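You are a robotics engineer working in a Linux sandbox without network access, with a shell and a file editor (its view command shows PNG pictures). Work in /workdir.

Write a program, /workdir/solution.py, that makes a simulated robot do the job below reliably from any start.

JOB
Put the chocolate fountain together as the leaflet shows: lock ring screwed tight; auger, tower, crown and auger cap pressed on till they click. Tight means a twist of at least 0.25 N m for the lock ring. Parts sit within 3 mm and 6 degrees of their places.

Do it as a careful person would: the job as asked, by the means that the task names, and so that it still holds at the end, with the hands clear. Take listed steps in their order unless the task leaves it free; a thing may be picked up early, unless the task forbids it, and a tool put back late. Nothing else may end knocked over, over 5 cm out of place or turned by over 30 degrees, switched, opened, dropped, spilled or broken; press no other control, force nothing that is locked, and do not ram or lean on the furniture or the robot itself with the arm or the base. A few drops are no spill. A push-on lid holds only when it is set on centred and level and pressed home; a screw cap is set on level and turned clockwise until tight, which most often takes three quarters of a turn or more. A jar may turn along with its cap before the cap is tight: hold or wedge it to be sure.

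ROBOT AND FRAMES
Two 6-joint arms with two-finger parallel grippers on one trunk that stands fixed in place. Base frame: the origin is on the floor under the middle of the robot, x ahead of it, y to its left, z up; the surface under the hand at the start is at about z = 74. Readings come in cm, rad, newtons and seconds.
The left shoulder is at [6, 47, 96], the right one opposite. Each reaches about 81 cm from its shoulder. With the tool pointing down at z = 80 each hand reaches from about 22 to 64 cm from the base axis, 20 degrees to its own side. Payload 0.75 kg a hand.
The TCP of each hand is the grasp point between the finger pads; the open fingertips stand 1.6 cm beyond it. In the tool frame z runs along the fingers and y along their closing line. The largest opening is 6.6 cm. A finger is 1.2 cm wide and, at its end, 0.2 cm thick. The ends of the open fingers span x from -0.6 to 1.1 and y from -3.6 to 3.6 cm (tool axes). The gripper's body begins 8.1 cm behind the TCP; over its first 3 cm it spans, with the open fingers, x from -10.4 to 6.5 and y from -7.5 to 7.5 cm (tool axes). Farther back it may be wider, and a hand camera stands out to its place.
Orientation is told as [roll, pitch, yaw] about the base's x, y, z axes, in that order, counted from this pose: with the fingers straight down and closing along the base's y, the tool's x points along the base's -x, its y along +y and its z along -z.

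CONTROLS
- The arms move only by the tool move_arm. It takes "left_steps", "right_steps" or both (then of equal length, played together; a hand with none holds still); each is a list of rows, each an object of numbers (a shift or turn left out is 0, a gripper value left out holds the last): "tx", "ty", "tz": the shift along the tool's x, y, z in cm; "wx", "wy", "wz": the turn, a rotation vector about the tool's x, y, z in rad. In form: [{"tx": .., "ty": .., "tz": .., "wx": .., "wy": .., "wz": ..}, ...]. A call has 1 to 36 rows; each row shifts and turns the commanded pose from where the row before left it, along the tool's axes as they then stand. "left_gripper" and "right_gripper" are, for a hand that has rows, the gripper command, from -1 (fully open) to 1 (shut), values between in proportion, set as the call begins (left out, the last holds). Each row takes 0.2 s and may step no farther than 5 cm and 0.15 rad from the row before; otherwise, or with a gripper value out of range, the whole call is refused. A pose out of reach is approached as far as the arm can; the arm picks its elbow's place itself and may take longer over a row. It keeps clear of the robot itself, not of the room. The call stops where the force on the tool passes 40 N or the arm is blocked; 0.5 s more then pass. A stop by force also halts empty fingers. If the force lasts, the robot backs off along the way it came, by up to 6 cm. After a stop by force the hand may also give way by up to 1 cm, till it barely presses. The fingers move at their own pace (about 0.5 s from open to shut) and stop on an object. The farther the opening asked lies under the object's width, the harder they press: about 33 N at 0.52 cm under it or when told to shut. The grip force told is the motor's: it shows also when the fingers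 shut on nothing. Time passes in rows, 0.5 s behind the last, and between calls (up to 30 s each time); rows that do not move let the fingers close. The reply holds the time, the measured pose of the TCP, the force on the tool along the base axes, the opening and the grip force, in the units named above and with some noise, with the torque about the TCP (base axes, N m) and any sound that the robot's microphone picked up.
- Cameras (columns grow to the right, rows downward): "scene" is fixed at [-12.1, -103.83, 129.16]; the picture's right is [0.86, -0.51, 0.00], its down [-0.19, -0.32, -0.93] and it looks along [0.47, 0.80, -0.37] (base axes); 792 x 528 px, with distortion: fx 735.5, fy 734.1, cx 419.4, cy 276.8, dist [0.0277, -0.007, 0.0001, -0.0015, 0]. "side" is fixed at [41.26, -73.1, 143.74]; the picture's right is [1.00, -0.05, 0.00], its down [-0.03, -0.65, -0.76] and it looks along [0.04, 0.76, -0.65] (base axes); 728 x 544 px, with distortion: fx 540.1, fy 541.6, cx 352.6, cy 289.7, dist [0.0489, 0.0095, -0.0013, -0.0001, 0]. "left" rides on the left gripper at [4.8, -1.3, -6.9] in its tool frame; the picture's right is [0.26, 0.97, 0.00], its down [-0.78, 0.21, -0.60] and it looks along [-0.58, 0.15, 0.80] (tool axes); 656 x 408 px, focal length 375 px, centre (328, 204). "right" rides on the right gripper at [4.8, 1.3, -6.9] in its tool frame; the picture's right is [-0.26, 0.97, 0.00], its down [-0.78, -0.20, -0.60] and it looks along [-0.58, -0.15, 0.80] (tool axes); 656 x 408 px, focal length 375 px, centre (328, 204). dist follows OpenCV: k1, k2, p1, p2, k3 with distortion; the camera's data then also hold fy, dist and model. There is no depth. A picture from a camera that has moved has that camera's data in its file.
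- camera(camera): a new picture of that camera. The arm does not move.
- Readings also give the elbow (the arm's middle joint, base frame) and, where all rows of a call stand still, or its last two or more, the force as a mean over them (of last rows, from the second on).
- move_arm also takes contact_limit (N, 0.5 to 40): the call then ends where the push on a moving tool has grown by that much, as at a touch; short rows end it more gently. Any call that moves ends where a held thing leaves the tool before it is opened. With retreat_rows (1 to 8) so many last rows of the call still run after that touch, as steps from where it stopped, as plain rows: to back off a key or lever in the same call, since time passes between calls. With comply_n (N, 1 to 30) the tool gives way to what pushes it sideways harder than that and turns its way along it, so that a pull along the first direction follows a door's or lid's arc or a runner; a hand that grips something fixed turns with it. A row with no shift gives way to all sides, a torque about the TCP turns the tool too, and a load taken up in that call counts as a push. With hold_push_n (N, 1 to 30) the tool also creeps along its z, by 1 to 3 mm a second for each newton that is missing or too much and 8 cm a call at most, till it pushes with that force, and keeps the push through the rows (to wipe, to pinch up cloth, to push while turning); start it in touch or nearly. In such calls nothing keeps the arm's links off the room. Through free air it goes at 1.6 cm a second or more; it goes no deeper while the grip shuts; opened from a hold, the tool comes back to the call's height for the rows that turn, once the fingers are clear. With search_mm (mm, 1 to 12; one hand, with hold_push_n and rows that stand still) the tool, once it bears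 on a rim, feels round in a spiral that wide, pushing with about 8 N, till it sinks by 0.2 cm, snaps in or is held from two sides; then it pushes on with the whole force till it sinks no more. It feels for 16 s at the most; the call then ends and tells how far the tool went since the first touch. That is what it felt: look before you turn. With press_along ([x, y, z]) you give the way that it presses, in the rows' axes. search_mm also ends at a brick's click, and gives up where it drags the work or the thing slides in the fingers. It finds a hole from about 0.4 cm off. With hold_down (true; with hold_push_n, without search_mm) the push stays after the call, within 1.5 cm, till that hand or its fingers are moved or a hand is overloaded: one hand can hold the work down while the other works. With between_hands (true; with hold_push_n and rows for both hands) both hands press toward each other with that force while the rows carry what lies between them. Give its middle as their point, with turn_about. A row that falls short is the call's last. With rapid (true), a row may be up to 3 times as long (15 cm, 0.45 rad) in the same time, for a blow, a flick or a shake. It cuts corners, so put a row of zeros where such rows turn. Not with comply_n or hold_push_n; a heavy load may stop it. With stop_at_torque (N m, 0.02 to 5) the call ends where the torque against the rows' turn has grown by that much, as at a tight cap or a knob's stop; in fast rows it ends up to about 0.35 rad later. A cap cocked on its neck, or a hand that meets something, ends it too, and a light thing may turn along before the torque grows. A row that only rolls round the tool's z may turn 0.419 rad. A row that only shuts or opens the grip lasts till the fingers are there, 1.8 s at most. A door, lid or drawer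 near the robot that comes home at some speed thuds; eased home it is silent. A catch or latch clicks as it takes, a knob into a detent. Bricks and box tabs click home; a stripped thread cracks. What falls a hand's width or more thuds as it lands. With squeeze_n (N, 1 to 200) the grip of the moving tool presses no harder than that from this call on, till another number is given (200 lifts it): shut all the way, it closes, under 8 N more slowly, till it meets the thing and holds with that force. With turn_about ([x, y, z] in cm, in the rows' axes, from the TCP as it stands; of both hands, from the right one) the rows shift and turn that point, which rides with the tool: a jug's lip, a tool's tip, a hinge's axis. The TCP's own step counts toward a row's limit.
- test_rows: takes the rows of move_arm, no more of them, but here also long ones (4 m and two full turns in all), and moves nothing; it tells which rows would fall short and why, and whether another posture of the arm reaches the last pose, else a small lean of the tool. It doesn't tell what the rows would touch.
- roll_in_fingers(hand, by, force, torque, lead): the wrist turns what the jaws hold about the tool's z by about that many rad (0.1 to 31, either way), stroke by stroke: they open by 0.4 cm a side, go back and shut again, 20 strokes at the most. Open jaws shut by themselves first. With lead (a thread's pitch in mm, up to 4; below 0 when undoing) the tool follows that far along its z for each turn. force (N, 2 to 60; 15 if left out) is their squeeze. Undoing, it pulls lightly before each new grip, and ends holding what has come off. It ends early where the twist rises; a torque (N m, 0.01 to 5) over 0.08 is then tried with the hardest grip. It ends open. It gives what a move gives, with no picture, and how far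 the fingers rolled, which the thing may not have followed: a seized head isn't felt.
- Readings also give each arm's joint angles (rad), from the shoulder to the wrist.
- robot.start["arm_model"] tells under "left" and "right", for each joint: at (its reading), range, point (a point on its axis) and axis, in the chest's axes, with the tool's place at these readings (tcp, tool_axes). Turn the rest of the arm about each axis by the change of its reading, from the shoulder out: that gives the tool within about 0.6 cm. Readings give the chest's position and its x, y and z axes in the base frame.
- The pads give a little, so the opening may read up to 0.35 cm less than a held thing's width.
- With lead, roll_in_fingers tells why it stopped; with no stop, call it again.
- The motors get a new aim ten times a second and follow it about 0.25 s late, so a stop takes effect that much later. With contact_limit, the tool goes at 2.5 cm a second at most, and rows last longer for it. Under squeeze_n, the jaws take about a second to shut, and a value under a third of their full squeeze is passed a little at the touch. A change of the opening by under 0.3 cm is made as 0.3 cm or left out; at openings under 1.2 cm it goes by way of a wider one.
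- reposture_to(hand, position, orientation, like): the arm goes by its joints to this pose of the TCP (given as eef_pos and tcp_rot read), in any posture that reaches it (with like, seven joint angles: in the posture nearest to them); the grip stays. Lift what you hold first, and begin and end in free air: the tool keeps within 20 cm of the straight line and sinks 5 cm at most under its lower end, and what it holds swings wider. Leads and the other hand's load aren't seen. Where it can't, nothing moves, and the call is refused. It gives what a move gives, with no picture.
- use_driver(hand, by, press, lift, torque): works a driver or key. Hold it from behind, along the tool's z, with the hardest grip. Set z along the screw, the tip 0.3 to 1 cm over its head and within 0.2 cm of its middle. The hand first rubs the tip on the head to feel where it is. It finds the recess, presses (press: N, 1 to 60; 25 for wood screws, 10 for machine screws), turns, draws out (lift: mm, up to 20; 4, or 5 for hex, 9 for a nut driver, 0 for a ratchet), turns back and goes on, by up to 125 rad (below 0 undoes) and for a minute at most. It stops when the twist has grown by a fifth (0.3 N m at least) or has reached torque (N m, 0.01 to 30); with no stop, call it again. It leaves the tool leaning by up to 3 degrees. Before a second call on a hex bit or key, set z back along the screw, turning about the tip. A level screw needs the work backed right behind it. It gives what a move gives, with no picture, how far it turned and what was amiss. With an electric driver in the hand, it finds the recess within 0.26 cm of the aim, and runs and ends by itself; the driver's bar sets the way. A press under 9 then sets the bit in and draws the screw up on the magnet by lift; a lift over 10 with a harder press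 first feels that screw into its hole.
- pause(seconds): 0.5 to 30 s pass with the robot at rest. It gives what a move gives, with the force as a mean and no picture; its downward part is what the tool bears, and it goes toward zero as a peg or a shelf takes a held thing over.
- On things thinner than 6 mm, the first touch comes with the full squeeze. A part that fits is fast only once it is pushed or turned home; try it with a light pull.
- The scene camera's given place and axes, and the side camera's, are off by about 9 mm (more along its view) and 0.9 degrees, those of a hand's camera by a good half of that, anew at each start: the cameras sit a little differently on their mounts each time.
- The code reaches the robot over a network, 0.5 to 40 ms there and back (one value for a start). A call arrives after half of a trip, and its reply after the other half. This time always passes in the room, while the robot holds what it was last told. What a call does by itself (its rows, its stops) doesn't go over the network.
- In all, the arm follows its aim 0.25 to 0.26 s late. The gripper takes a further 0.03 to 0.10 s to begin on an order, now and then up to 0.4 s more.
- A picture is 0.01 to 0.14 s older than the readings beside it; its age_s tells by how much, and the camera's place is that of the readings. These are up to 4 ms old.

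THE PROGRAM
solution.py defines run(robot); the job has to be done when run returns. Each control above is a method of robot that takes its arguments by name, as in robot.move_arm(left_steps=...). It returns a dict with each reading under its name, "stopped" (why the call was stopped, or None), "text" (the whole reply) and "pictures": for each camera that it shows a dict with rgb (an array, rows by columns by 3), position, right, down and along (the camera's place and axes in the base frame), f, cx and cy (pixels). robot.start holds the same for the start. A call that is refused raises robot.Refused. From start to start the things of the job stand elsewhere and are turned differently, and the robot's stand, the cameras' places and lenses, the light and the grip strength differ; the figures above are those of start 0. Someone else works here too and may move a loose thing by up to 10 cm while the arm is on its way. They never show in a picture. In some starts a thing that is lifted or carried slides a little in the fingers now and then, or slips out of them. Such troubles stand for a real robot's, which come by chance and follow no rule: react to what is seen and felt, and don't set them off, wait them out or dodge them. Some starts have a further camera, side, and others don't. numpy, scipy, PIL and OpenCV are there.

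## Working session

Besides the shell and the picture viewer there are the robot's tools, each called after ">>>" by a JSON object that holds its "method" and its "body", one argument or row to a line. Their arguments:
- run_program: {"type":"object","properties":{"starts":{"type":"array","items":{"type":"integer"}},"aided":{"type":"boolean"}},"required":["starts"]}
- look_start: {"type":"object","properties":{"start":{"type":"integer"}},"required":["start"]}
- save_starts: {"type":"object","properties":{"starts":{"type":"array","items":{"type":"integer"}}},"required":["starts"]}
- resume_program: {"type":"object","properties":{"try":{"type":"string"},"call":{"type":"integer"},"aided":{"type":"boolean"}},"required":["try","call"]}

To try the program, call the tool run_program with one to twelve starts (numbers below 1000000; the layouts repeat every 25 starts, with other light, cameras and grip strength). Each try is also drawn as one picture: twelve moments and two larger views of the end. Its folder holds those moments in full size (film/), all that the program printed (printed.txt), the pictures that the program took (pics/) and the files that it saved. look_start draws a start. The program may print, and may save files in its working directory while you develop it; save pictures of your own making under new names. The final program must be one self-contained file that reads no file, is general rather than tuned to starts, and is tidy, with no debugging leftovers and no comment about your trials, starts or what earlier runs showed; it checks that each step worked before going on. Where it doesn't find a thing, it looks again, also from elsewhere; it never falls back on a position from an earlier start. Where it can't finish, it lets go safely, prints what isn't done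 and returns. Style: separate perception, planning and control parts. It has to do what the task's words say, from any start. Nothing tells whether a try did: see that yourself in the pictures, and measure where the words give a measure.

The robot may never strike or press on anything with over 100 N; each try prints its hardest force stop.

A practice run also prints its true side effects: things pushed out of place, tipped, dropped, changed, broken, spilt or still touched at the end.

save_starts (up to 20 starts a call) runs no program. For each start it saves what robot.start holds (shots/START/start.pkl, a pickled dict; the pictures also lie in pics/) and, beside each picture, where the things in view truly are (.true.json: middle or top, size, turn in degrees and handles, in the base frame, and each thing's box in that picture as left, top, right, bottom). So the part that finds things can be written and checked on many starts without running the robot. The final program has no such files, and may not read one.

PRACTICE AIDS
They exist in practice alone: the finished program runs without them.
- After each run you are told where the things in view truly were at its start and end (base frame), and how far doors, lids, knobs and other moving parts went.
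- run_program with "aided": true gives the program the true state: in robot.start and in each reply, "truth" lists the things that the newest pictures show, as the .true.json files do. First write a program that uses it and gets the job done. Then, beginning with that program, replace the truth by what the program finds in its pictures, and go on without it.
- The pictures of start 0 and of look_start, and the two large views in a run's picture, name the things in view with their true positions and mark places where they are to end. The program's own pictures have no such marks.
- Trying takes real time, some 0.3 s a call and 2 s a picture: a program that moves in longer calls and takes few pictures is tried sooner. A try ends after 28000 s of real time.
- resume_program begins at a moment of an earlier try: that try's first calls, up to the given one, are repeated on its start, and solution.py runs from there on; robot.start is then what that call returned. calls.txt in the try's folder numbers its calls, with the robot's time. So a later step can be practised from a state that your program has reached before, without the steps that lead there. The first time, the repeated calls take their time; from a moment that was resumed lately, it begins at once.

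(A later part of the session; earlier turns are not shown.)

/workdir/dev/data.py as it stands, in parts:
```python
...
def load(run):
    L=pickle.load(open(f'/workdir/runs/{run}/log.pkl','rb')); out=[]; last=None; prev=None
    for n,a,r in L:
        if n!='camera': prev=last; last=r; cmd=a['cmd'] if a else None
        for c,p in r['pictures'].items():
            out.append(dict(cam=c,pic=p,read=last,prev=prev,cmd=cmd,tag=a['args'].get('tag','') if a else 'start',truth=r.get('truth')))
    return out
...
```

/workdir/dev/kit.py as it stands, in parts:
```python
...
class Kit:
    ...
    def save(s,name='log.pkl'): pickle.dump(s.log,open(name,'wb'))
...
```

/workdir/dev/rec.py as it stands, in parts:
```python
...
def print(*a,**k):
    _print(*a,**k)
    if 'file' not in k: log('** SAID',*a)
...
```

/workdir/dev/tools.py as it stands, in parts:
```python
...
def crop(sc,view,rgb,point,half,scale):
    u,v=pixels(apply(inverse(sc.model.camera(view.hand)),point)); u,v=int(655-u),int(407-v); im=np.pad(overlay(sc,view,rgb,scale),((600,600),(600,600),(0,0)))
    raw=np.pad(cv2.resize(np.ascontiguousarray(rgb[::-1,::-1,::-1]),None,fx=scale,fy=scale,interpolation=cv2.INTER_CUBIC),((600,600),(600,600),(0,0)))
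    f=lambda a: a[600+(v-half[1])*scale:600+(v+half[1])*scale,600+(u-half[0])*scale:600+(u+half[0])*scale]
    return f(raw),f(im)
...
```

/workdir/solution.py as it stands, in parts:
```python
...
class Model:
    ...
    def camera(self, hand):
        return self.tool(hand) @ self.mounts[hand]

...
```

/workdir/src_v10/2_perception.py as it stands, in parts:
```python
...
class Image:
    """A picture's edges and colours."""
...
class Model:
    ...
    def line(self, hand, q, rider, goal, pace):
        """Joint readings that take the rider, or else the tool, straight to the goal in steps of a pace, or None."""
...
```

```bash
cd /workdir; sed -n 160,565p src/5_job.py
```

```text
class Job:
    """Works through the leaflet."""

    HOVER, STRIDE = 0.35, 2.0

    def __init__(self, robot):
        self.rig = Rig(robot)
        self.scene, self.model, self.arms = self.rig.scene, self.rig.model, self.rig.arms
        self.planner = Planner(self.scene)
        self.scout = Scout(self.rig, self.planner)
        self.grasp, self.upset, self.tight, self.clicks = None, None, False, 0

    @property
    def arm(self):
        """The arm that works on the present part."""
        return self.arms[self.grasp.hand]

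    # ---------------------------------------------------------------- where a part is

    def level(self, name, host, height):
        """The pose that a part has at a height on another part's axis."""
        return upright_on(self.model.pose(host) @ frame(Z * height), self.model.pose(name))

    def height(self, name, host):
        return (inverse(self.model.pose(host)) @ self.model.pose(name))[2, 3]

    def centred(self, name, host="base"):
        """The pose that a part has on another part's axis, at its present height."""
        return self.level(name, host, self.height(name, host))

    def is_past(self, step, host, height):
        """Whether the part is on the fountain's axis and through a gate."""
        x, y, z = (inverse(self.model.pose(host)) @ self.model.pose(step.name))[:3, 3]
        return np.hypot(x, y) < 0.6 and z < height - 0.35

    def is_seated(self, step):
        pose, seat = self.model.pose(step.name), self.level(step.name, step.host, step.seat)
        miss = apply(pose, SHAPES[step.name].middle) - apply(seat, SHAPES[step.name].middle)
        return norm(miss[:2]) < 0.3 and abs(miss[2]) < 0.27 and pose[:3, 2] @ seat[:3, 2] > np.cos(5 * DEG)

    def is_fast(self, step):
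        return {"rest": True, "screw": self.tight, "click": self.rig.clicks > self.clicks}[step.finish]

    def check(self, step):
        """Looks at the part and the fountain with both cameras. Tells whether the part was seen."""
        name, fountain = step.name, ["base", *self.scene.fixed]
        for _ in range(2):
            verdicts = [self.scout.look(eye, [name] + fountain) for eye in (self.grasp.hand, OTHER[self.grasp.hand])]
            missed = [names[0] for names in ([name], fountain)
                      if {verdict.get(other) for verdict in verdicts for other in names} - {None} == {False}]
            if not missed:
                return any(verdict.get(name) for verdict in verdicts)
            for other in missed:
                self.model.loosen(other, 3 * self.scene.disturbance(other))
        self.scene.doubtful.update(other for other in missed if self.model.parents[other] not in HANDS)
        raise Setback(f"the {missed[-1]} is not where it should be")

    def inspect(self, step):
        """Looks afresh at a part on the fountain, from two sides."""
        self.model.loosen(step.name, spread_of(0.3, 0.04))
        for eye in self.scout.round_about(step.name, 22, (14, 26, 38), 2):
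            self.scout.look(eye, [step.name, "base", *self.scene.fixed])

    def watch(self, step, host, height, aside=0.0):
        """Has the free hand watch a spot on the fountain's axis, square to the other camera or aside from that."""
        name, model, hand = step.name, self.model, self.grasp.hand
        descent = model.line(hand, self.arm.q, model.local(name), self.level(name, step.host, step.seat), 4) or []
        target = apply(model.pose(host), Z * (height + 1))
        heading = np.arctan2(*(target - model.camera(hand)[:3, 3])[1::-1])
        self.scout.watch(OTHER[hand], target, [name, host], [self.arm.q] + descent, heading + aside)

    # ---------------------------------------------------------------- taking and letting go

    def reach_for(self, step, grasps, short=0.0):
        """Brings the open fingers to the part by the best of some grasps, or short of it by a height."""
        name, scout, doubts = step.name, self.scout, set(self.scene.doubtful)
        if not grasps:
            self.scene.doubtful.add(name)
            raise Setback(f"the {name} is out of reach")
        self.grasp = grasp = grasps[0]
        axis = self.model.pose(name)[:3, 2]
        scout.go_home(OTHER[grasp.hand])
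        self.arm.grip(OPENING if short else grasp.hold.opening)
        scout.travel(grasp.hand, grasp.approach)
        for gap in (2.5, 0, None):
            if not scout.look(grasp.hand).get(name) and gap is not None:
                self.scene.doubtful.add(name)
            if self.scene.doubtful - doubts:
                raise Setback(f"the {min(self.scene.doubtful - doubts)} is not where it was")
            if self.model.pose(name)[:3, 2] @ axis < 0.9:
                raise Setback(f"the {name} lies another way than it seemed to")
            goal = shifted(spun(self.model.pose(name), grasp.spin), short * Z)
            if gap == 0:
                self.arm.grip(grasp.hold.opening)
            if gap is not None:
                self.arm.slide(grasp.rider, shifted(goal, -gap * (goal @ inverse(grasp.rider))[:3, 2]))
        self.arm.settle(grasp.rider, goal, 0.12, 0.1 + short / 3, 1.2 * DEG, 4)

    def ways_to_take(self, step):
        """The grasps for a part. Where it is hemmed in or far off, any that can shift it will do."""
        grasps = self.planner.grasps(step)
        if not grasps:
            self.scout.look_past(step.name)
            grasps = self.planner.grasps(step) or self.planner.shifts(step)
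        if not grasps:
            self.scene.terrain.clear_around(apply(self.model.pose(step.name), SHAPES[step.name].inside), 10, 4)
            grasps = self.planner.grasps(step) or self.planner.shifts(step)
        return grasps

    def take(self, step, grasps):
        """Closes a hand on the part by the best of some grasps."""
        name, model = step.name, self.model
        self.reach_for(step, grasps)
        closed = self.arm.grip(step.shut)
        if not closed or not self.arm.holds(step.grip) or self.arm.width > self.grasp.hold.width + 0.6:
            self.scene.doubtful.add(name)
            raise Setback(f"the fingers have missed the {name}")
        pose = upright_on(model.pose(name), self.arm.pose @ self.grasp.rider)
        model.place(name, self.grasp.hand, pose,
                    Scene.about_grip(inverse(self.arm.pose) @ pose, spread_of((0.15, 0.1, 0.15), (0.03, 0.05, 0.03))))

    def lift(self, name):
        """Lifts the part, and makes sure that it has come along."""
        arm, hand, start = self.arm, self.grasp.hand, self.arm.pose
        arm.slide(None, shifted(start, Z * LIFT))
        for _ in range(3):
            if self.scout.look(hand, [name]).get(name) is not False:
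                return
            self.model.loosen(name, 3 * self.scene.disturbance(name))
        arm.slide(None, start, free=False)
        self.let_go(name, None)
        self.scene.lose(name)
        raise Setback(f"the {name} is not seen between the fingers")

    def let_go(self, name, parent):
        pose = self.model.pose(name)
        self.arm.grip(self.grasp.hold.opening)
        self.model.place(name, parent, pose, spread_of((0.06, 0.06, 0.2), 0.015))
        self.scout.back_off(self.grasp.hand)

    def put_down(self, step):
        """Takes the part off the fountain, if it is over it, and sets it on a free spot of the table."""
        name, model, arm, hand = step.name, self.model, self.arm, self.grasp.hand
        offset = model.pose(name)[:3, 3] - model.pose("base")[:3, 3]
        rise = self.planner.top(name) + 2 - offset[2]
        if norm(offset[:2]) < 3 and rise > 1:
            arm.slide(model.local(name), shifted(model.pose(name), Z * rise), free=False)
        self.scout.go_home(OTHER[hand])
        for rest, above in itertools.islice(self.planner.next_places(step, hand, self.scout.room(hand)), 8):
            if self.scout.visit(hand, above):
                self.scout.look(hand, [name])
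                goal = shifted(upright_on(rest, model.pose(name)), -0.2 * Z)
                arm.slide(model.local(name), goal, pace=0.6, free=False)
                return self.let_go(name, None)
        raise Setback(f"there is no place to put the {name} down")

    # ---------------------------------------------------------------- putting a part on

    def bring(self, step):
        """Lifts the part and holds it over the fountain's axis."""
        name, model, arm, hand = step.name, self.model, self.arm, self.grasp.hand
        self.clicks = self.rig.clicks
        self.lift(name)
        arrivals = self.planner.arrivals(step, hand, model.local(name), self.grasp.hold.opening, Room(self.scene, hand))
        cost, arrival = min(arrivals, key=lambda item: item[0], default=(np.inf, None))
        if cost == np.inf:
            raise Setback(f"the {name} needs another grip to reach its seat")
        self.scout.travel(hand, arrival)
        self.check(step)
        self.watch(step, *step.gates[0], aside=np.pi / 2)
        self.check(step)
        arm.slide(model.local(name), self.level(name, "base", self.planner.top(name) + 1))
        self.check(step)

    def lower(self, step, host, height):
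        """Takes the part along the axis to a height, in strides, and backs up where it catches."""
        name, model, arm = step.name, self.model, self.arm
        for _ in range(4):
            arm.settle(model.local(name), self.centred(name, host), 0.15, 0.5, 1 * DEG, 3)
            while True:
                goal = max(height, self.height(name, host) - self.STRIDE)
                arm.slide(model.local(name), self.level(name, host, goal), pace=0.8)
                self.scout.look(self.grasp.hand, [name, host])
                if self.height(name, host) > goal + 0.7:
                    break
                if self.height(name, host) < height + 0.3 or goal == height:
                    return
            arm.slide(model.local(name), self.level(name, host, self.height(name, host) + 0.7), pace=0.8)
            self.check(step)
        raise Setback(f"the {name} catches on its way down")

    def thread(self, step, host, height):
        """Takes the part through a tight spot."""
        name, model, arm = step.name, self.model, self.arm
        for asides in ([0], [], [1.5, 0], [0.8], [-0.8], [1.5, 0], [0.8], [-0.8]):
            for aside in asides:
                self.watch(step, host, height, aside)
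                self.check(step)
            self.lower(step, host, height + self.HOVER)
            self.check(step)
            arm.settle(model.local(name), self.level(name, host, height + self.HOVER), 0.08, 0.25, tries=4)
            arm.slide(model.local(name), self.level(name, host, height - 0.8), pace=0.3, free=False)
            self.check(step)
            if not self.is_past(step, host, height):
                arm.sweep(model.local(name), self.level(name, host, height - 0.7))
                self.check(step)
            if self.is_past(step, host, height):
                return
            arm.slide(model.local(name), self.level(name, host, height + self.HOVER), pace=0.8, free=False)
        raise Setback(f"the {name} does not go on")

    def set_down(self, step):
        """Lowers a part onto its seat, and eases it home where it sticks, as long as the hand has room for that."""
        name, model, arm = step.name, self.model, self.arm
        for attempt in range(4):
            seat, room = self.level(name, step.host, step.seat - 0.2), Room(self.scene, arm.hand)
            if any(room.body(q) < 0.05 for q in model.line(arm.hand, arm.q, model.local(name), seat, 0.5) or []):
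                return
            if attempt:
                arm.sweep(model.local(name), self.level(name, step.host, step.seat - 0.3 * attempt))
            arm.slide(model.local(name), seat, pace=0.5, free=False)
            self.check(step)
            if self.height(name, step.host) < step.seat + 0.2:
                return

    def press(self, step, point):
        """Bears on a point of the tool, harder and harder, till the part clicks."""
        pushes = self.arm.press(point)
        while not self.is_fast(step) and next(pushes, False):
            self.scout.feel()
        self.arm.relax()

    def press_in_grip(self, step):
        name, model = step.name, self.model
        if not self.is_fast(step):
            self.arm.slide(model.local(name), self.level(name, step.host, step.seat), pace=0.3, free=False)
        self.press(step, apply(model.local(name), Z * self.grasp.hold.height))
        self.check(step)

    def press_from_above(self, step):
        """Pushes a part home with the fingertips, where it might slip through a grip."""
        self.reach_for(step, self.planner.prods(step), short=0.5)
        grasp = self.grasp
        goal = shifted(spun(self.model.pose(step.name), grasp.spin), -0.25 * Z)
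        self.arm.slide(grasp.rider, goal, pace=0.3, free=False)
        self.press(step, np.array([0.8, 0, FINGERTIP]))
        self.scout.back_off(grasp.hand)
        self.arm.grip(OPENING)

    def stroke(self, step, home, room):
        """Turns the lock ring as far as the arm goes, leading a base that has crept back home. Tells of a stop."""
        name, model, arm = step.name, self.model, self.arm
        rider, shift = model.local(name), np.clip(home - model.pose("base")[:3, 3], -0.6, 0.6)
        path = self.planner.arc(arm.hand, arm.q, rider, self.centred(name), -1, room, shift)
        arm.push(4, rider[:3, 3], rows=2)
        stopped = (arm.twist > 0.45
                   or not arm.follow(path, free=False, force=4, point=rider[:3, 3], stop_at_torque=0.2)
                   or arm.twist > 0.45)
        arm.relax()
        model.loosen("base", spread_of((0.15, 0.15, 0), 0))
        self.check(step)
        return stopped

    def regrip(self, name, room, stopped, share):
        """Opens the fingers, turns them back by a share of the arm's range, centres them by sight, and closes them."""
        model, arm, grasp = self.model, self.arm, self.grasp
        posture, rider, height = arm.q, model.local(name), self.height(name, "base")
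        arm.grip(grasp.hold.width + 1.3)
        if stopped:  # a stop leaves the aim unknown, and a swing sets it anew
            arm.swing(posture)
        back = self.planner.arc(arm.hand, arm.q, grasp.rider, self.level(name, "base", height), 1, room)
        arm.follow(back[:int(share * len(back)) + 2])
        self.scene.study(self.rig.view(arm.hand), ["base", *self.scene.fixed])
        goal = self.level(name, "base", height)
        arm.settle(grasp.rider, goal, 0.12, 0.12, 1 * DEG, 4)
        arm.grip(0)
        rider = inverse(arm.pose) @ upright_on(goal, arm.pose @ rider)
        rider[1, 3] = 0  # the fingers centre themselves on the ring
        model.place(name, arm.hand, arm.pose @ rider, spread_of(0.05, 0.01))

    def screw(self, step):
        """Turns the lock ring down stroke by stroke until it is tight."""
        name, model, arm, hand = step.name, self.model, self.arm, self.grasp.hand
        turning = [q for way in (1, -1) for q in self.planner.arc(
            hand, arm.q, self.grasp.rider, self.centred(name), way, Room(self.scene, hand))[::-3]]
        self.scout.watch(OTHER[hand], self.centred(name)[:3, 3], [name, "base"], [arm.q] + turning, 0.0)
        self.check(step)
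        room, home, twists = self.scout.room(hand), model.pose("base")[:3, 3], []
        for _ in range(40):
            stopped = self.stroke(step, home, room)
            seated = stopped and self.height(name, "base") < step.seat + 0.15
            self.regrip(name, room, stopped, 0.5 if seated else 1)
            if seated:
                twists.append(arm.wrench(model.local(name), self.centred(name)))
                self.tight = twists[-1] > AMPLE_TWIST or sum(twist > LEAST_TWIST for twist in twists) >= 2
            if self.tight:
                return

    # ---------------------------------------------------------------- the steps

    def put_on(self, step):
        """Takes the part through its gates, and on into its seat if the same grip will do."""
        name, was_on = step.name, self.is_past(step, *step.gates[-1])
        self.take(step, self.ways_to_take(step))
        if not self.is_past(step, *step.gates[0]):
            self.bring(step)
        for _ in range(2):
            for gate in step.gates:
                if not self.is_past(step, *gate):
                    self.thread(step, *gate)
            if step.finish == "rest":
                self.set_down(step)
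            elif step.finish == "click" and not step.prod:
                self.press_in_grip(step)
            elif step.finish == "screw" and was_on:
                self.screw(step)
            if self.is_past(step, *step.gates[-1]):
                return self.let_go(name, "base")
        raise Setback(f"the {name} does not stay on")

    def locate(self, name):
        """Makes sure that the places of a part and of the base are known, and looks for whatever else is in doubt."""
        for other in ["base", name, *self.scene.doubtful]:
            if other not in self.model.parents or other in self.scene.doubtful:
                if not self.scout.find(other) and other in (name, "base"):
                    raise Setback(f"the {other} is nowhere to be seen")

    def make_ready(self, step):
        """Finds a part, and moves it aside while that can be done if the fountain is going to cut it off."""
        self.locate(step.name)
        if self.planner.is_cut_off(step):
            self.take(step, self.planner.shifts(step))
            self.lift(step.name)
            self.put_down(step)

    def mount(self, step):
        """Takes a step on from where its part is now, and checks the outcome."""
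        name, scene = step.name, self.scene
        self.locate(name)
        if not self.is_past(step, *step.gates[-1]) and (step.prod or step.finish == "screw"):
            self.put_on(step)
            self.check(step)
        if not (self.is_seated(step) and self.is_fast(step)):
            if step.prod and self.is_past(step, *step.gates[-1]):
                self.press_from_above(step)
            else:
                self.put_on(step)
            if not self.check(step):
                scene.doubtful.add(name)
                raise Setback(f"the {name} is not to be seen on the fountain")
            if not self.is_seated(step):
                self.inspect(step)
        if not (self.is_seated(step) and self.is_fast(step)):
            raise Setback(f"the {name} is not home")
        scene.fix(name, self.level(name, step.host, step.seat))

    def free_hands(self, step):
        """Gets the hands free after a setback in a step."""
        name, scout = step.name, self.scout
        if self.model.parents.get(name) in HANDS and not self.arm.holds(step.grip):
            self.scene.lose(name)
        if self.model.parents.get(name) in HANDS:
            self.arm.relax()
            if self.is_past(step, *step.gates[-1]):
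                return self.let_go(name, "base")
            return self.put_down(step)
        for hand, arm in self.arms.items():
            if arm.width < OPENING - 0.2 or scout.room(hand).clearance(arm.q, arm.width) < 1.5:
                arm.grip(max(arm.width, self.grasp.hold.opening if self.grasp else OPENING))
                scout.back_off(hand)

    def withdraw(self, step):
        for hand in HANDS:
            self.scout.go_home(hand)

    def accomplish(self, action, step, attempts):
        """Tries an action for a step, freeing the hands after each setback. Tells whether it has worked."""
        self.clicks = self.rig.clicks
        for _ in range(attempts):
            try:
                if self.upset:
                    self.free_hands(self.upset)
                self.upset = None
                action(step)
                return True
            except (Setback, self.rig.robot.Refused) as setback:
                print(f"{step.name}: {setback}")
                self.planner.failures += [self.grasp] * bool(self.grasp)
                self.upset = self.upset or step
        return False

    def run(self):
        self.scout.survey()
        for step in STEPS:
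            self.accomplish(self.make_ready, step, 2)
        for step in STEPS:
            if not self.accomplish(self.mount, step, 14):
                break
        self.accomplish(self.withdraw, step, 4)
        undone = [step.name for step in STEPS if step.name not in self.scene.fixed]
        print("Not put on: " + ", ".join(undone) if undone else "The fountain is put together.")


def run(robot):
    Job(robot).run()
```

```bash
cd /workdir; cat src/4_control.py; cat dev/rec.py; cat dev/build.py
```

```text
# ======================================================================================
# Control
# ======================================================================================

LEAST_TWIST, AMPLE_TWIST = 0.4, 0.5  # N m as read, which is with the joints' friction


class Rig:
    """The robot with its latest readings."""

    def __init__(self, robot):
        self.robot = robot
        self.chains = {hand: Chain(hand, robot.start) for hand in HANDS}
        self.scene = Scene(self.chains)
        self.model, self.clicks = self.scene.model, 0
        self.note(robot.start)
        self.arms = {hand: Arm(self, hand) for hand in HANDS}

    def listen(self, reply):
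        self.clicks += any(sound in reply.get("text", "").partition("heard")[2] for sound in ("click", "snap"))
        return reply

    def note(self, reply):
        self.reply = self.listen(reply)
        self.poses = {hand: frame(reply[hand + "_eef_pos"],
                                  Rotation.from_euler("xyz", reply[hand + "_tcp_rot"]).as_matrix() @ DOWNWARD)
                      for hand in HANDS}
        self.joints = {hand: self.chains[hand].refined(np.delete(reply[hand + "_joint angles"], 2), self.poses[hand])
                       for hand in HANDS}
        self.widths = {hand: reply[hand + "_width"] for hand in HANDS}
        self.model.moved_to(self.joints)

    def view(self, hand):
        picture = self.listen(self.robot.camera(camera=hand))["pictures"][hand]
        return View(hand, Image(picture["rgb"]), self.joints, self.widths)


class Arm:
    """One soft arm. A joint moves only once its aim leads it by enough to overcome its friction."""

    STIFFNESS = np.array([70.0, 230.0, 220.0, 10.0, 100.0, 8.0])
    FRICTION = np.array([0.23, 0.15, 0.26, 0.17, 0.13, 0.38]) * DEG
    DROOP = np.array([(0, 0, 0), (0.89, 0.58, 0.27), (0, 0.58, 0.2), (0, 0, 0.5), (0, 0, 0.6), (0, 0, 0)]) * DEG / 30
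    HARDEST = 33.0
    SCATTER = np.array([0.04, 0.08, 0.08, 0.04, 0.04, 0.05]) * DEG

    def __init__(self, rig, hand):
        self.rig, self.hand, self.chain, self.model = rig, hand, rig.chains[hand], rig.model
        self.aim, self.trim, self.dropped = rig.poses[hand], np.zeros(6), False

    @property
    def q(self):
        return self.rig.joints[self.hand]

    @property
    def width(self):
        return self.rig.widths[self.hand]

    @property
    def pose(self):
        return self.model.arm(self.hand, self.q)[0]

    def holds(self, width):
        """Whether the fingers still have something of a width between them."""
        return not self.dropped and self.width > width - 0.55 and self.rig.reply[self.hand + "_finger_force"] > 0.5

    @property
    def twist(self):
        """The torque against a clockwise turn about the vertical, as the wrist's roll feels it."""
        along = self.pose[:3, 2]
        return along @ self.rig.reply[self.hand + "_wrist_torque"] / along[2]

    def aim_for(self, q, heading=0.0, lead=0.0):
        """The aim that brings the joints to q from one side, against their sag and friction, with some lead."""
        pose, places, axes = self.chain.forward(q)
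        links = np.diff([places[0], places[2], places[4], pose[:3, 3]], axis=0)
        sag = (self.DROOP * (axes @ np.cross(links, Z).T)).sum(1)
        friction = self.FRICTION + 0.5 * abs(sag)
        return q + sag + self.trim + lead + friction * (np.tanh(2 * lead / friction) if heading is None else heading)

    def learn(self, miss, heading):
        """Trims the sag, which grows with a load, by how far the joints have missed their goal in free air."""
        self.trim = np.clip(0.95 * self.trim + 0.15 * miss * abs(heading) * [0, 1, 1, 0, 0, 0], -0.3 * DEG, 0.3 * DEG)

    def went_through(self, reply):
        """Takes a reply in, and tells whether the arm has followed its aim to the end."""
        self.rig.note(reply)
        self.dropped |= "left the tool" in reply["text"]
        if reply["stopped"] or "as far as the arm can" in reply["text"]:
            self.aim = self.rig.poses[self.hand]
            return False
        return True

    def send(self, aims, rest=0, **options):
        """Moves the aim through joint angles. Tells whether the arm went through with it."""
        rows = []
        for pose in (self.chain.forward(aim)[0] for aim in aims):
            change = difference(pose, self.aim)
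            count = int(max(norm(change[:3]) / 4.5, norm(change[3:]) / 0.14)) + 1
            for _ in range(count):
                row = np.r_[change[:3] @ self.aim[:3, :3], change[3:] @ self.aim[:3, :3]] / count
                rows.append(dict(zip(("tx", "ty", "tz", "wx", "wy", "wz"), row.tolist())))
                self.aim = nudged(self.aim, change / count)
        rows += [{}] * rest
        calls = ({self.hand + "_steps": rows[first:first + 36], **options} for first in range(0, len(rows), 36))
        return all(self.went_through(self.rig.robot.move_arm(**call)) for call in calls)

    def grip(self, opening):
        """Sets the fingers to an opening; at 0 they shut on what is there. Tells whether they were not stopped."""
        done = (opening and abs(opening - self.width) < 0.1
                or self.send([], rest=1, **{self.hand + "_gripper": float(np.clip(1 - 2 * opening / OPENING, -1, 1))}))
        self.dropped = False
        return done

    def swing(self, q):
        """Goes by the joints through free air, in halves where the robot finds no way for the whole."""
        aim = np.clip(self.aim_for(q, np.clip((q - self.q) / DEG, -1, 1)), Chain.LOW + 0.01, Chain.HIGH - 0.01)
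        pose = self.chain.forward(aim)[0]
        angles = Rotation.from_matrix(pose[:3, :3] @ DOWNWARD).as_euler("xyz")
        try:
            reply = self.rig.robot.reposture_to(hand=self.hand, position=pose[:3, 3].tolist(),
                                                orientation=angles.tolist(), like=np.insert(aim, 2, 0).tolist())
        except self.rig.robot.Refused:
            return abs(q - self.q).max() > 15 * DEG and self.swing((self.q + q) / 2) and self.swing(q)
        self.aim = pose
        return self.went_through(reply)

    def follow(self, path, free=True, force=0.0, point=Z, **options):
        """Moves through joint angles, leading each joint by its friction, and bearing down with a force at a point."""
        headings = np.diff([self.q, *path], axis=0)
        headings = np.sign(headings) * (abs(headings) > 1e-6)
        done = self.send([self.aim_for(q, heading, self.lead(q, force, point)) for q, heading in zip(path, headings)],
                         **options)
        if done and free and path:
            self.learn(path[-1] - self.q, headings[-1])
        return done

    def go(self, path, **options):
        """Follows a path on which nothing should stop the arm."""
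        if not self.follow(path, **options):
            raise Setback(f"the {self.hand} hand has lost its load" if self.dropped else
                          f"the {self.hand} arm was stopped")

    def slide(self, rider, goal, pace=1.2, **options):
        """Takes a frame that rides on the tool straight to a goal."""
        path = self.model.line(self.hand, self.q, rider, goal, pace)
        if path is None:
            raise Setback("a straight move leaves the arm's reach")
        still = abs(path[-1] - self.q) < 0.04 * DEG
        self.go([np.where(still, self.q, q) for q in path], **options)

    def sweep(self, rider, goal):
        """Works a part that bears on a rim through the middle of its goal, and round about it."""
        toward = unit((goal[:3, 3] - (self.pose @ rider)[:3, 3]) * [1, 1, 0] + 1e-6)
        shifts = ([reach * toward for reach in np.arange(-0.1, 0.4, 0.08)]
                  + [rotation(angle * Z) @ toward * (0.4 - 0.025 * angle) for angle in np.arange(0.6, 13, 0.6)])
        path = [self.model.reach(self.hand, self.q, rider, shifted(goal, shift)) for shift in shifts]
        self.go([q for q in path if q is not None], free=False)

    def settle(self, rider, goal, across, along, turn=0.6 * DEG, tries=5):
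        """Brings the rider onto the goal's z axis within tolerances, moving as few joints as will do."""
        tolerance = np.array([across, across, along, turn, turn])
        for attempt in range(tries):
            error, slopes = self.model.miss(self.hand, self.q, rider, upright_on(goal, self.pose @ rider))
            error, slopes = error[:5] / tolerance, slopes[:5] / tolerance[:, None]
            if max(norm(error[:2]), abs(error[2]), norm(error[3:])) < 1 + 0.15 * attempt:
                return True
            scatter = np.linalg.norm(slopes, axis=0) * self.SCATTER
            choices = []
            for used in list(itertools.product((0, 1), repeat=6))[1:]:
                levers = slopes * used
                moves = np.linalg.solve(levers.T @ levers + 100 * np.eye(6), levers.T @ error)
                choices.append((norm(levers @ moves - error) ** 2 + (scatter ** 2 + 0.05) @ used
                                + 100 * moves @ moves, moves))
            self.go([self.q + min(choices, key=lambda choice: choice[0])[1]])
        return False

    def lead(self, q, force, point):
        """How far the joints' aims have to lead q for a downward force (N) at a point of the tool."""
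        return -force * self.model.levers(self.hand, q, point)[2] / 100 / self.STIFFNESS

    def push(self, force, point, rows=4, toward=None):
        """Bears down on what the tool touches, and may draw the tool toward a nearby pose as well."""
        q = self.model.reach(self.hand, self.q, None, toward) if toward is not None else None
        lead = self.lead(self.q, force, point) + (0.0 if q is None else q - self.q)
        return self.blend(self.aim_for(self.q, None, lead), rows)

    def press(self, point):
        """Bears down on a point of the tool, harder at each yield, and keeps the tool from wandering off sideways."""
        start, offset, level = self.pose, np.zeros(6), np.array([1, 1, 0, 1, 1, 1])
        for force in (6, 11, 16, 20, 24, 27, 30, 33, 36):
            drift = difference(start, self.pose) * level
            offset += 0.6 * drift
            if (self.rig.reply[self.hand + "_contact_force"][2] > self.HARDEST
                    or not self.push(force, point, toward=nudged(self.pose, drift + offset))):
                return
            yield True

    def wrench(self, rider, goal):
        """Twists what the fingers hold clockwise, under a light push. Gives the most twist."""
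        self.push(3, rider[:3, 3], rows=2)
        start, most = self.q, 0.0
        for angle in range(2, 13, 2):
            q = self.model.reach(self.hand, start, rider, spun(goal, -angle * DEG))
            if q is None or not self.send([self.aim_for(q, None, self.lead(q, 3, rider[:3, 3]))]):
                break
            most = max(most, (self.twist + self.rig.reply[self.hand + "_wrist_torque"][2]) / 2)
            if most > AMPLE_TWIST:
                break
        self.blend(self.aim_for(self.q) + (self.chain.refined(self.q, self.aim) - self.q) * [0, 0, 0, 0, 0, 0.5], 3)
        return most

    def relax(self):
        """Takes the aim back to where the arm is, so that it bears on nothing."""
        return self.blend(self.aim_for(self.q), 3)

    def blend(self, aim, rows):
        last = self.chain.refined(self.q, self.aim)
        return self.send([last + (aim - last) * (k + 1) / rows for k in range(rows)])
import pickle,time,traceback,os
np.set_printoptions(linewidth=220,suppress=True,precision=2,floatmode='fixed')
LOG=[]; OUT=open('log.txt','w') if 'OFFLINE' not in globals() else sys.stdout; NOW={}
def log(*a,**k): print(*a,file=OUT,**k); OUT.flush()
def fmt(v,n=2): return '('+' '.join('%.*f'%(n,x) for x in v)+')'
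class Recorder:
    def __init__(s,robot): s.robot=robot; s.start=robot.start; s.Refused=robot.Refused; s.n=0; s.pics=0; LOG.append(('start',{},s.strip(robot.start)))
    def strip(s,r): return {k:({c:{a:b for a,b in p.items() if a!='rgb'} for c,p in v.items()} if k=='pictures' else v) for k,v in r.items()}
    def __getattr__(s,name):
        f=getattr(s.robot,name)
        def g(**kw):
            try: r=f(**kw)
            except s.Refused as e: LOG.append((name,kw,str(e))); log('REFUSED',name,e); raise
            s.n+=1; LOG.append((name,kw,s.strip(r)))
            if name=='camera':
                log(f'  #{s.n} P{s.pics}',kw['camera'][0],end=' '); s.pics+=1
                if 'truth' in r: NOW['truth']=r['truth']
            else:
                NOW['t']=r['t']
                h=kw.get('hand') or ('left' if 'left_steps' in kw else 'right')
                extra=[l for l in r['text'].split('\n') if l.strip() and not l.startswith(('stops so far','t:','left_','right_','chest','left joints','right joints'))]
                log(f"  #{s.n} t={r['t']} {name[:4]} {h[0]}{len(kw.get(h+'_steps',[]))}",fmt(r[h+'_eef_pos']),'F'+fmt(r[h+'_contact_force'],0),'T%.2f'%r[h+'_wrist_torque'][2],'w',r[h+'_width'],r[h+'_finger_force'],*extra)
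            return r
        return g
TN={'fountain base':'base','fountain basin':'basin','fountain tower':'tower','fountain crown':'crown','auger block':'block'}
def true_rel(name):
    T={TN.get(t['name'],t['name']):t for t in NOW.get('truth',[])}
    if name in T and 'base' in T:
        c=np.array(T[name]['centre'])-T['base']['centre']+[0,0,5-SHAPES[name].height/2]
        return f" TRUE{fmt(c,1)} tilt {T[name]['tilt']} yaw {T[name]['yaw']} baseyaw {T['base']['yaw']}"
    return ''
def rel(job,name):
    m=job.model; p,b=m.pose(name),m.pose('base')
    return f"{name} mid{fmt(apply(p,SHAPES[name].middle)-b[:3,3]-SHAPES[name].middle)} foot{fmt((p[:3,3]-b[:3,3])[:2])} lean{fmt(np.degrees(p[:2,2]),1)}"+true_rel(name)
def wrap(cls,name,before=None,after=None):
    f=getattr(cls,name)
    def g(s,*a,**k):
        if before: before(s,*a,**k)
        r=f(s,*a,**k)
        if after: after(s,r,*a,**k)
        return r
    setattr(cls,name,g)
_fit_part=fit_part; FITS=[]
def fit_part(*a):
    f=_fit_part(*a); FITS.append(f); return f
def _told(s,r,v,n,*a):
    f=max(filter(None,FITS),key=lambda f:f.quality,default=None)
    if f: log(f'{n}:{f.quality:.2f}/{f.count}',end=' ')
wrap(Scene,'track',before=lambda *a:FITS.clear(),after=_told)
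wrap(Scene,'adopt',before=lambda s,v,n,p,f: log(f'{n} spotted:{f.quality:.2f}/{f.count}',end=' '))
wrap(Scene,'search_fountain',after=lambda s,r,v,n,*a: r and log(f'{n} on fountain',end=' '))
wrap(Scene,'study',after=lambda s,r,*a,**k: log('NOT '+str([n for n in r if not r[n]]) if not all(r.values()) else ''))
wrap(Model,'absorb',before=lambda s,h,n,f,d=0.0: s._surprise(h,n,f,0.0)>s._surprise(h,n,f,d)+8 and log('(disturbed)',end=' '))
for _c,_n in [(Job,n) for n in ('take','bring','thread','press','press_from_above','screw','let_go','mount','set_down','free_hands','put_down','withdraw')]+[(Scout,n) for n in ('watch','survey','find')]+[(Arm,'sweep')]:
    wrap(_c,_n,before=lambda s,*a,_n=_n,**k: log('==',_n,*[x.name if isinstance(x,Step) else x for x in a if isinstance(x,(Step,str,float))]))
wrap(Job,'check',after=lambda s,r,step: log('    >',rel(s,step.name)))
wrap(Job,'reach_for',after=lambda s,w,*a,**k: log('    took',(w:=s.grasp).hand,'tilt %.0f cost %.1f'%(np.degrees(w.tilt),w.cost)))
wrap(Arm,'wrench',after=lambda s,r,*a: log('    WRENCH',r))
wrap(Scene,'fix',before=lambda s,n,p: log('** FIXED',n,fmt(difference(s.model.pose(n),p)*[1,1,1,57,57,57]),true_rel(n),'t',NOW.get('t')))
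_print=print
def print(*a,**k):
    _print(*a,**k)
    if 'file' not in k: log('** SAID',*a)
wrap(Arm,'learn',before=lambda s,miss,heading: log('      miss',fmt(np.degrees(miss)),fmt(heading,0)) if NOW.get('v') else None)
def _settled(s,r,rider,goal,*a,**k):
    e=s.model.miss(s.hand,s.q,rider,upright_on(goal,s.pose@rider))[0]; log('    settled',r,fmt(e[:3]),fmt(np.degrees(e[3:5]),1),'q',fmt(np.degrees(s.q),0))
wrap(Arm,'settle',after=_settled)
MOVES=[]
def _spy(name):
    f=getattr(Arm,name)
    def g(s,path,*a,**k):
        q0,b,w=s.q,s.trim,0; r=f(s,path,*a,**k); p=path if name=='follow' else [path]
        if len(p): MOVES.append(dict(kind=name,h=s.hand,q0=q0,path=np.array(p),bias=b,band=w,q=s.q,free=k.get('free',True),done=r,load=s.model.held(s.hand)))
        return r
    setattr(Arm,name,g)
_spy('follow'); _spy('swing')
def recorded(main):
    def run(robot):
        t=time.process_time()
        try: main(Recorder(robot))
        except Exception: log(''.join(l+'\n' for l in traceback.format_exc().split('\n') if l.strip(' ~^') and ', in g' not in l and 'r=f(' not in l)); print(traceback.format_exc()[-100:])
        log('cpu',time.process_time()-t)
        if 'OFFLINE' not in globals(): pickle.dump(LOG,open('log.pkl','wb')); pickle.dump(list(SNAPS.values()),open('models.pkl','wb'))
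    return run
def snapshot(job,tag):
    m=job.model
    st=dict(model={k:getattr(m,k) for k in ('mounts','state','covariance','parents','anchors','joints')},heights=np.float16(job.scene.terrain.heights),
        scene={k:v for k,v in vars(job.scene).items() if isinstance(v,(set,list))},
        arms={h:{k:v for k,v in vars(a).items() if isinstance(v,(np.ndarray,float,int,bool,type(None)))} for h,a in job.arms.items()},
        reply={k:v for k,v in job.rig.reply.items() if k not in('pictures','truth')},start={k:v for k,v in LOG[0][2].items() if k not in('pictures','truth')},
        job={k:v for k,v in vars(job).items() if isinstance(v,(set,list,float,int))})
    f='state_%s.pkl'%tag.replace(' ','_')
    if 'OFFLINE' not in globals() and not os.path.exists(f): pickle.dump(st,open(f,'wb'))
wrap(Job,'accomplish',before=lambda s,action,step,*a: snapshot(s,step.name if a[0]>4 else 'ready' if a[0]<3 else 'end'))
wrap(Planner,'is_cut_off',after=lambda s,r,step: r and log('** CUT OFF',step.name))
def revive(st,robot):
    robot.start=st['start']; job=_init(robot)
    job.rig.note(st['reply']); vars(job.model).update(st['model']); job.scene.terrain.heights=st['heights'].astype(float); vars(job.scene).update(st['scene']); vars(job).update(st['job'])
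    for h,a in job.arms.items(): vars(a).update(st['arms'][h])
    return job
_init=Job
def restore(blob,first):
    import base64,zlib
    st=pickle.loads(zlib.decompress(base64.b64decode(blob)))
    def make(robot): LOG[0]=('start',{},st['start']); return revive(st,robot)
    Scout.survey=lambda s: None
    f=Job.accomplish; names=[s.name for s in STEPS]
    Job.accomplish=lambda s,action,step,*a: f(s,action,step,*a) if first=='ready' or a[0]>2 and names.index(step.name)>=names.index(first) else True
    globals()['Job']=make
run=recorded(run)
SNAPS={}
def _snap(s,view,names=None):
    m=s.model; p=sum(n=='camera' for n,k,r in LOG)-1
    SNAPS.setdefault(p,dict(p=p,hand=view.hand,names=names,joints=view.joints,widths=view.widths,doubtful=set(s.doubtful),fixed=list(s.fixed),model=dict(mounts=dict(m.mounts),state=m.state.copy(),covariance=np.float32(m.covariance),parents=dict(m.parents),anchors=dict(m.anchors),joints=dict(m.joints))))
wrap(Scene,'study',before=_snap)
def _lifted(s,r,name):
    l=s.model.local(name); g=s.grasp.rider
    log('    LIFTED',name,'planned tilt %.0f'%np.degrees(s.grasp.tilt),'axis',fmt(l[:3,2]),'plan',fmt(g[:3,2]),'tilt now %.1f'%np.degrees(np.arctan2(abs(l[0,2]),-l[2,2])),'shift',fmt(l[:3,3]-g[:3,3]))
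wrap(Job,'lift',after=_lifted)
import glob,sys
def build(extra=()):
    s=''.join(open(f).read() for f in sorted(glob.glob('/workdir/src/*.py')))
    return s+''.join('\n\n'+open(f).read() for f in extra)
if __name__=='__main__':
    open('/workdir/solution.py','w').write(build(sys.argv[1:]))
```

```bash
cd /workdir; python - <<'E'
from PIL import Image
import glob
fs=sorted(glob.glob('runs/054_start67/film/*.png'))
ims=[Image.open(f) for f in fs]
print(ims[0].size)
sel=[0,4,5,6,7,8]
W,H=ims[0].size
out=Image.new('RGB',(1500,1000))
for k,i in enumerate(sel):
    c=ims[i].crop((int(W*.28),int(H*.32),int(W*.58),int(H*.77))).resize((500,500),Image.LANCZOS)
    out.paste(c,((k%3)*500,(k//3)*500))
out.save('/tmp/f67.png')
E
```

```text
(640, 400)
```

View /tmp/f67.png

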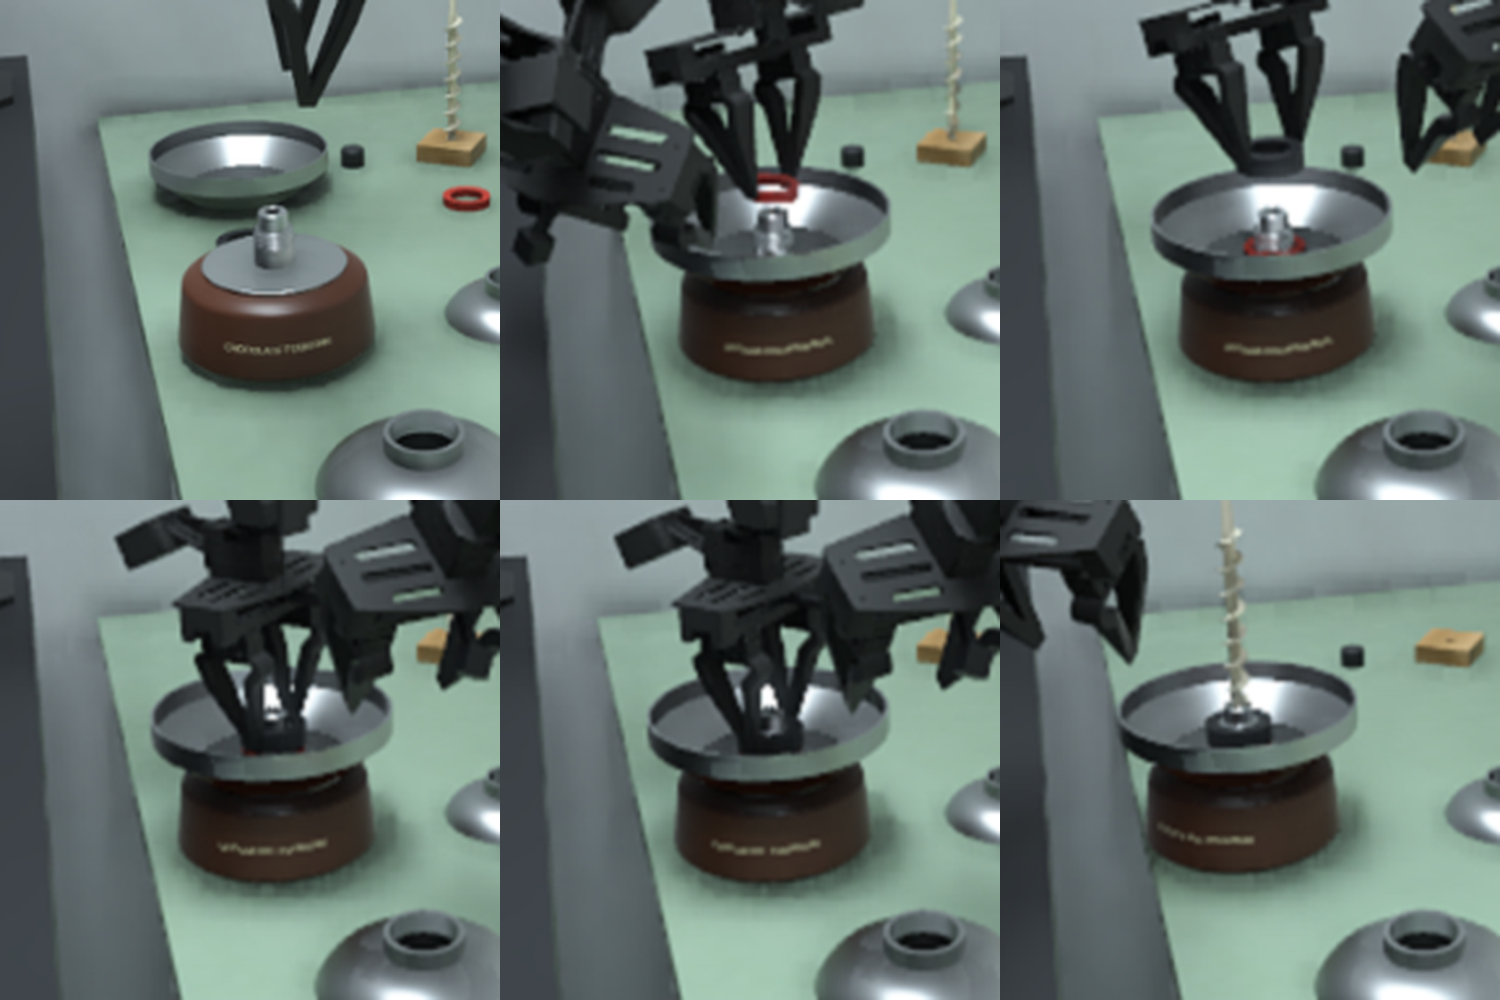

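```bash
cd /workdir; python - <<'E'
from PIL import Image, ImageDraw
import glob,json
fs=[f for f in sorted(glob.glob('runs/054_start67/pics/*_right.png')) if 185<=int(f.split('/')[-1][:3])<=345]
print([f.split('/')[-1] for f in fs])
print(open(fs[0][:-3]+'json').read()[:600])
for f in fs:
    j=json.load(open(f[:-3]+'json')); print(f.split('/')[-1], j.get('position'), j.get('t'))
E
```

```text
['186_right.png', '191_right.png', '196_right.png', '200_right.png', '212_right.png', '218_right.png', '230_right.png', '241_right.png', '251_right.png', '266_right.png', '278_right.png', '292_right.png', '308_right.png', '311_right.png', '314_right.png', '320_right.png', '324_right.png', '331_right.png', '337_right.png', '342_right.png']
{"position": [18.79, -6.5, 89.14], "right": [-0.6772, 0.7198, 0.1522], "down": [0.1831, -0.0355, 0.9825], "along": [0.7126, 0.6933, -0.1077], "f": 375.1, "cx": 328.0, "cy": 204.0, "age_s": 0.042}
186_right.png [18.79, -6.5, 89.14] None
191_right.png [18.79, -6.5, 89.14] None
196_right.png [18.8, -6.5, 89.13] None
200_right.png [18.8, -6.5, 89.13] None
212_right.png [40.77, -16.36, 94.36] None
218_right.png [40.78, -16.29, 94.34] None
230_right.png [40.78, -16.29, 94.34] None
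241_right.png [40.78, -16.28, 94.34] None
251_right.png [40.78, -16.28, 94.34] None
266_right.png [40.78, -16.28, 94.34] None
278_right.png [40.75, -16.29, 94.35] None
292_right.png [40.76, -16.29, 94.35] None
308_right.png [24.55, -41.25, 114.4] None
311_right.png [45.57, -11.39, 97.32] None
314_right.png [45.62, -11.38, 97.37] None
320_right.png [15.72, -8.92, 97.24] None
324_right.png [15.72, -8.92, 97.24] None
331_right.png [15.72, -8.92, 97.24] None
337_right.png [15.72, -8.92, 97.24] None
342_right.png [15.72, -8.92, 97.24] None
```

```bash
cd /workdir; python - <<'E'
from PIL import Image, ImageDraw
ns=[212,218,230,241,251,266,278,292]
out=Image.new('RGB',(1640,720))
for k,n in enumerate(ns):
    im=Image.open(f'runs/054_start67/pics/{n}_right.png').convert('RGB').crop((120,40,530,400))
    d=ImageDraw.Draw(im); d.text((5,5),str(n),fill='yellow'); d.line([(208,0),(208,360)],fill='cyan')
    out.paste(im,((k%4)*410,(k//4)*360))
out.save('/tmp/r67.png')
E
```

```text
(no output)
```

View /tmp/r67.png

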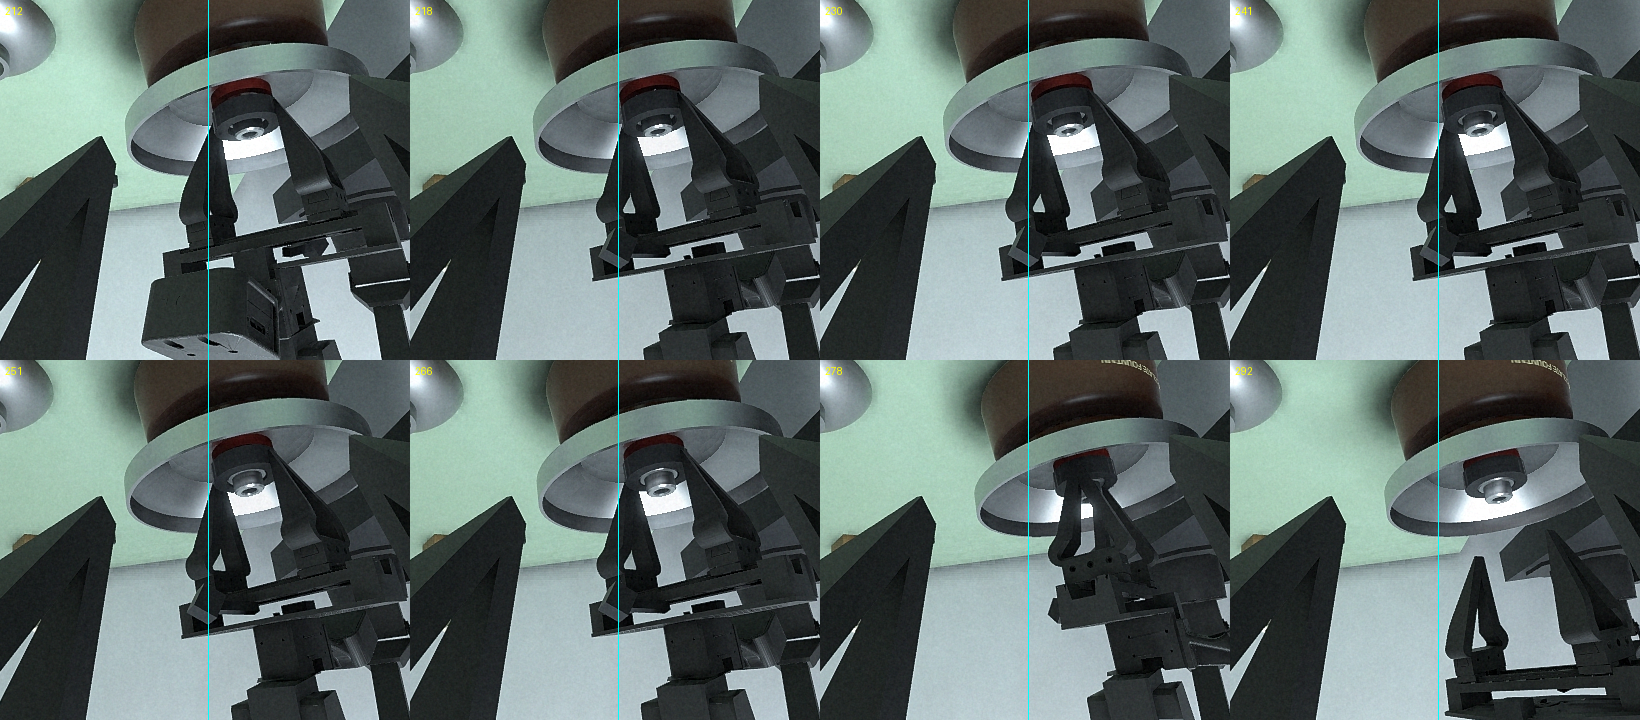

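```bash
cd /workdir; cat > dev/probe.py <<'E'
def run(robot):
    r = robot.start
    print("\n".join(l for l in r["text"].split("\n") if not l.startswith(("right", "chest"))))
    p = robot.camera(camera="right")
    for t in p.get("truth", []):
        if t["name"] in ("fountain base", "lock ring"):
            print(t["name"], t["centre"], t["yaw"], t["tilt"])
E
cp dev/probe.py solution.py
```

```text
(no output)
```

>>> {"method": "resume_program", "body": {
  "try": "054_start67",
  "call": 243,
  "aided": true
}}

```text
start 67: the program ran to its end; ended at 293 s after 1 calls; force stops 0; side effects: cf lock is still touched; picture: runs/055_start67/film.png
truly, at the start (base frame, cm): fountain base middle [34.1, 8.0, 79.0], turned -10.0 degrees; fountain basin middle [36.8, 40.5, 76.0], turned -176.0 degrees; sealing ring middle [57.1, 30.1, 74.4], turned 104.0 degrees; large tier middle [39.1, -13.0, 75.8], turned 99.0 degrees; medium tier middle [52.7, 6.7, 75.5], turned 103.0 degrees; small tier middle [34.9, -29.1, 75.3], turned -113.0 degrees; lock ring middle [34.4, 24.3, 74.7], turned -76.0 degrees; auger middle [60.1, 43.4, 82.8], turned 54.0 degrees; fountain tower middle [52.1, -29.0, 76.2], turned -23.0 degrees; fountain crown middle [52.4, -14.3, 75.3], turned -93.0 degrees; auger cap middle [49.2, 43.8, 74.9], turned 102.0 degrees; auger block middle [60.1, 43.4, 74.9], turned -126.0 degrees; basket slat middle [43.5, -40.7, 76.4], turned 0.0 degrees
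truly, at the end (base frame, cm): fountain base middle [33.8, 8.0, 79.0], turned -16.0 degrees; fountain basin middle [33.9, 8.1, 82.2], turned 153.0 degrees; sealing ring middle [33.8, 8.1, 81.0], turned 57.0 degrees; large tier middle [39.1, -13.0, 75.8], turned 99.0 degrees; medium tier middle [52.7, 6.7, 75.5], turned 103.0 degrees; small tier middle [34.9, -29.1, 75.3], turned -113.0 degrees; lock ring middle [33.8, 8.0, 82.2], turned 10.0 degrees; auger middle [60.1, 43.4, 82.8], turned 54.0 degrees; fountain tower middle [52.1, -29.0, 76.2], turned -23.0 degrees; fountain crown middle [52.4, -14.3, 75.3], turned -93.0 degrees; auger cap middle [49.2, 43.8, 74.9], turned 102.0 degrees; basket slat middle [43.5, -40.7, 76.4], turned 0.0 degrees; basket slat middle [43.5, -43.9, 76.4], turned 0.0 degrees; fountain leaflet middle [77.1, 0.2, 87.3], turned -75.0 degrees; slat block middle [43.5, -45.5, 74.9], turned -90.0 degrees; basket slat middle [43.5, -47.1, 76.4], turned 0.0 degrees
t: 293.1
left_eef_pos: [34.14, 7.49, 83.81]
left_tcp_rot: [-0.057, 0.021, -0.271]
left_contact_force: [-2.3, 2.6, 3.2]
left_wrist_torque: [0.08, -0.25, -0.11]
left_width: 4.83
left_finger_force: 32.6
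left_joint angles: [0.927, 0.586, 0.0, 1.466, 0.066, 1.072, 0.625]
left_elbow: [18.91, 29.7, 117.68]
left joints allow a turn about the tool's z of: [3.665, -2.443]
fountain base [33.8, 8.0, 79.0] -16.0 0
lock ring [33.8, 8.0, 82.2] 10.0 0
```

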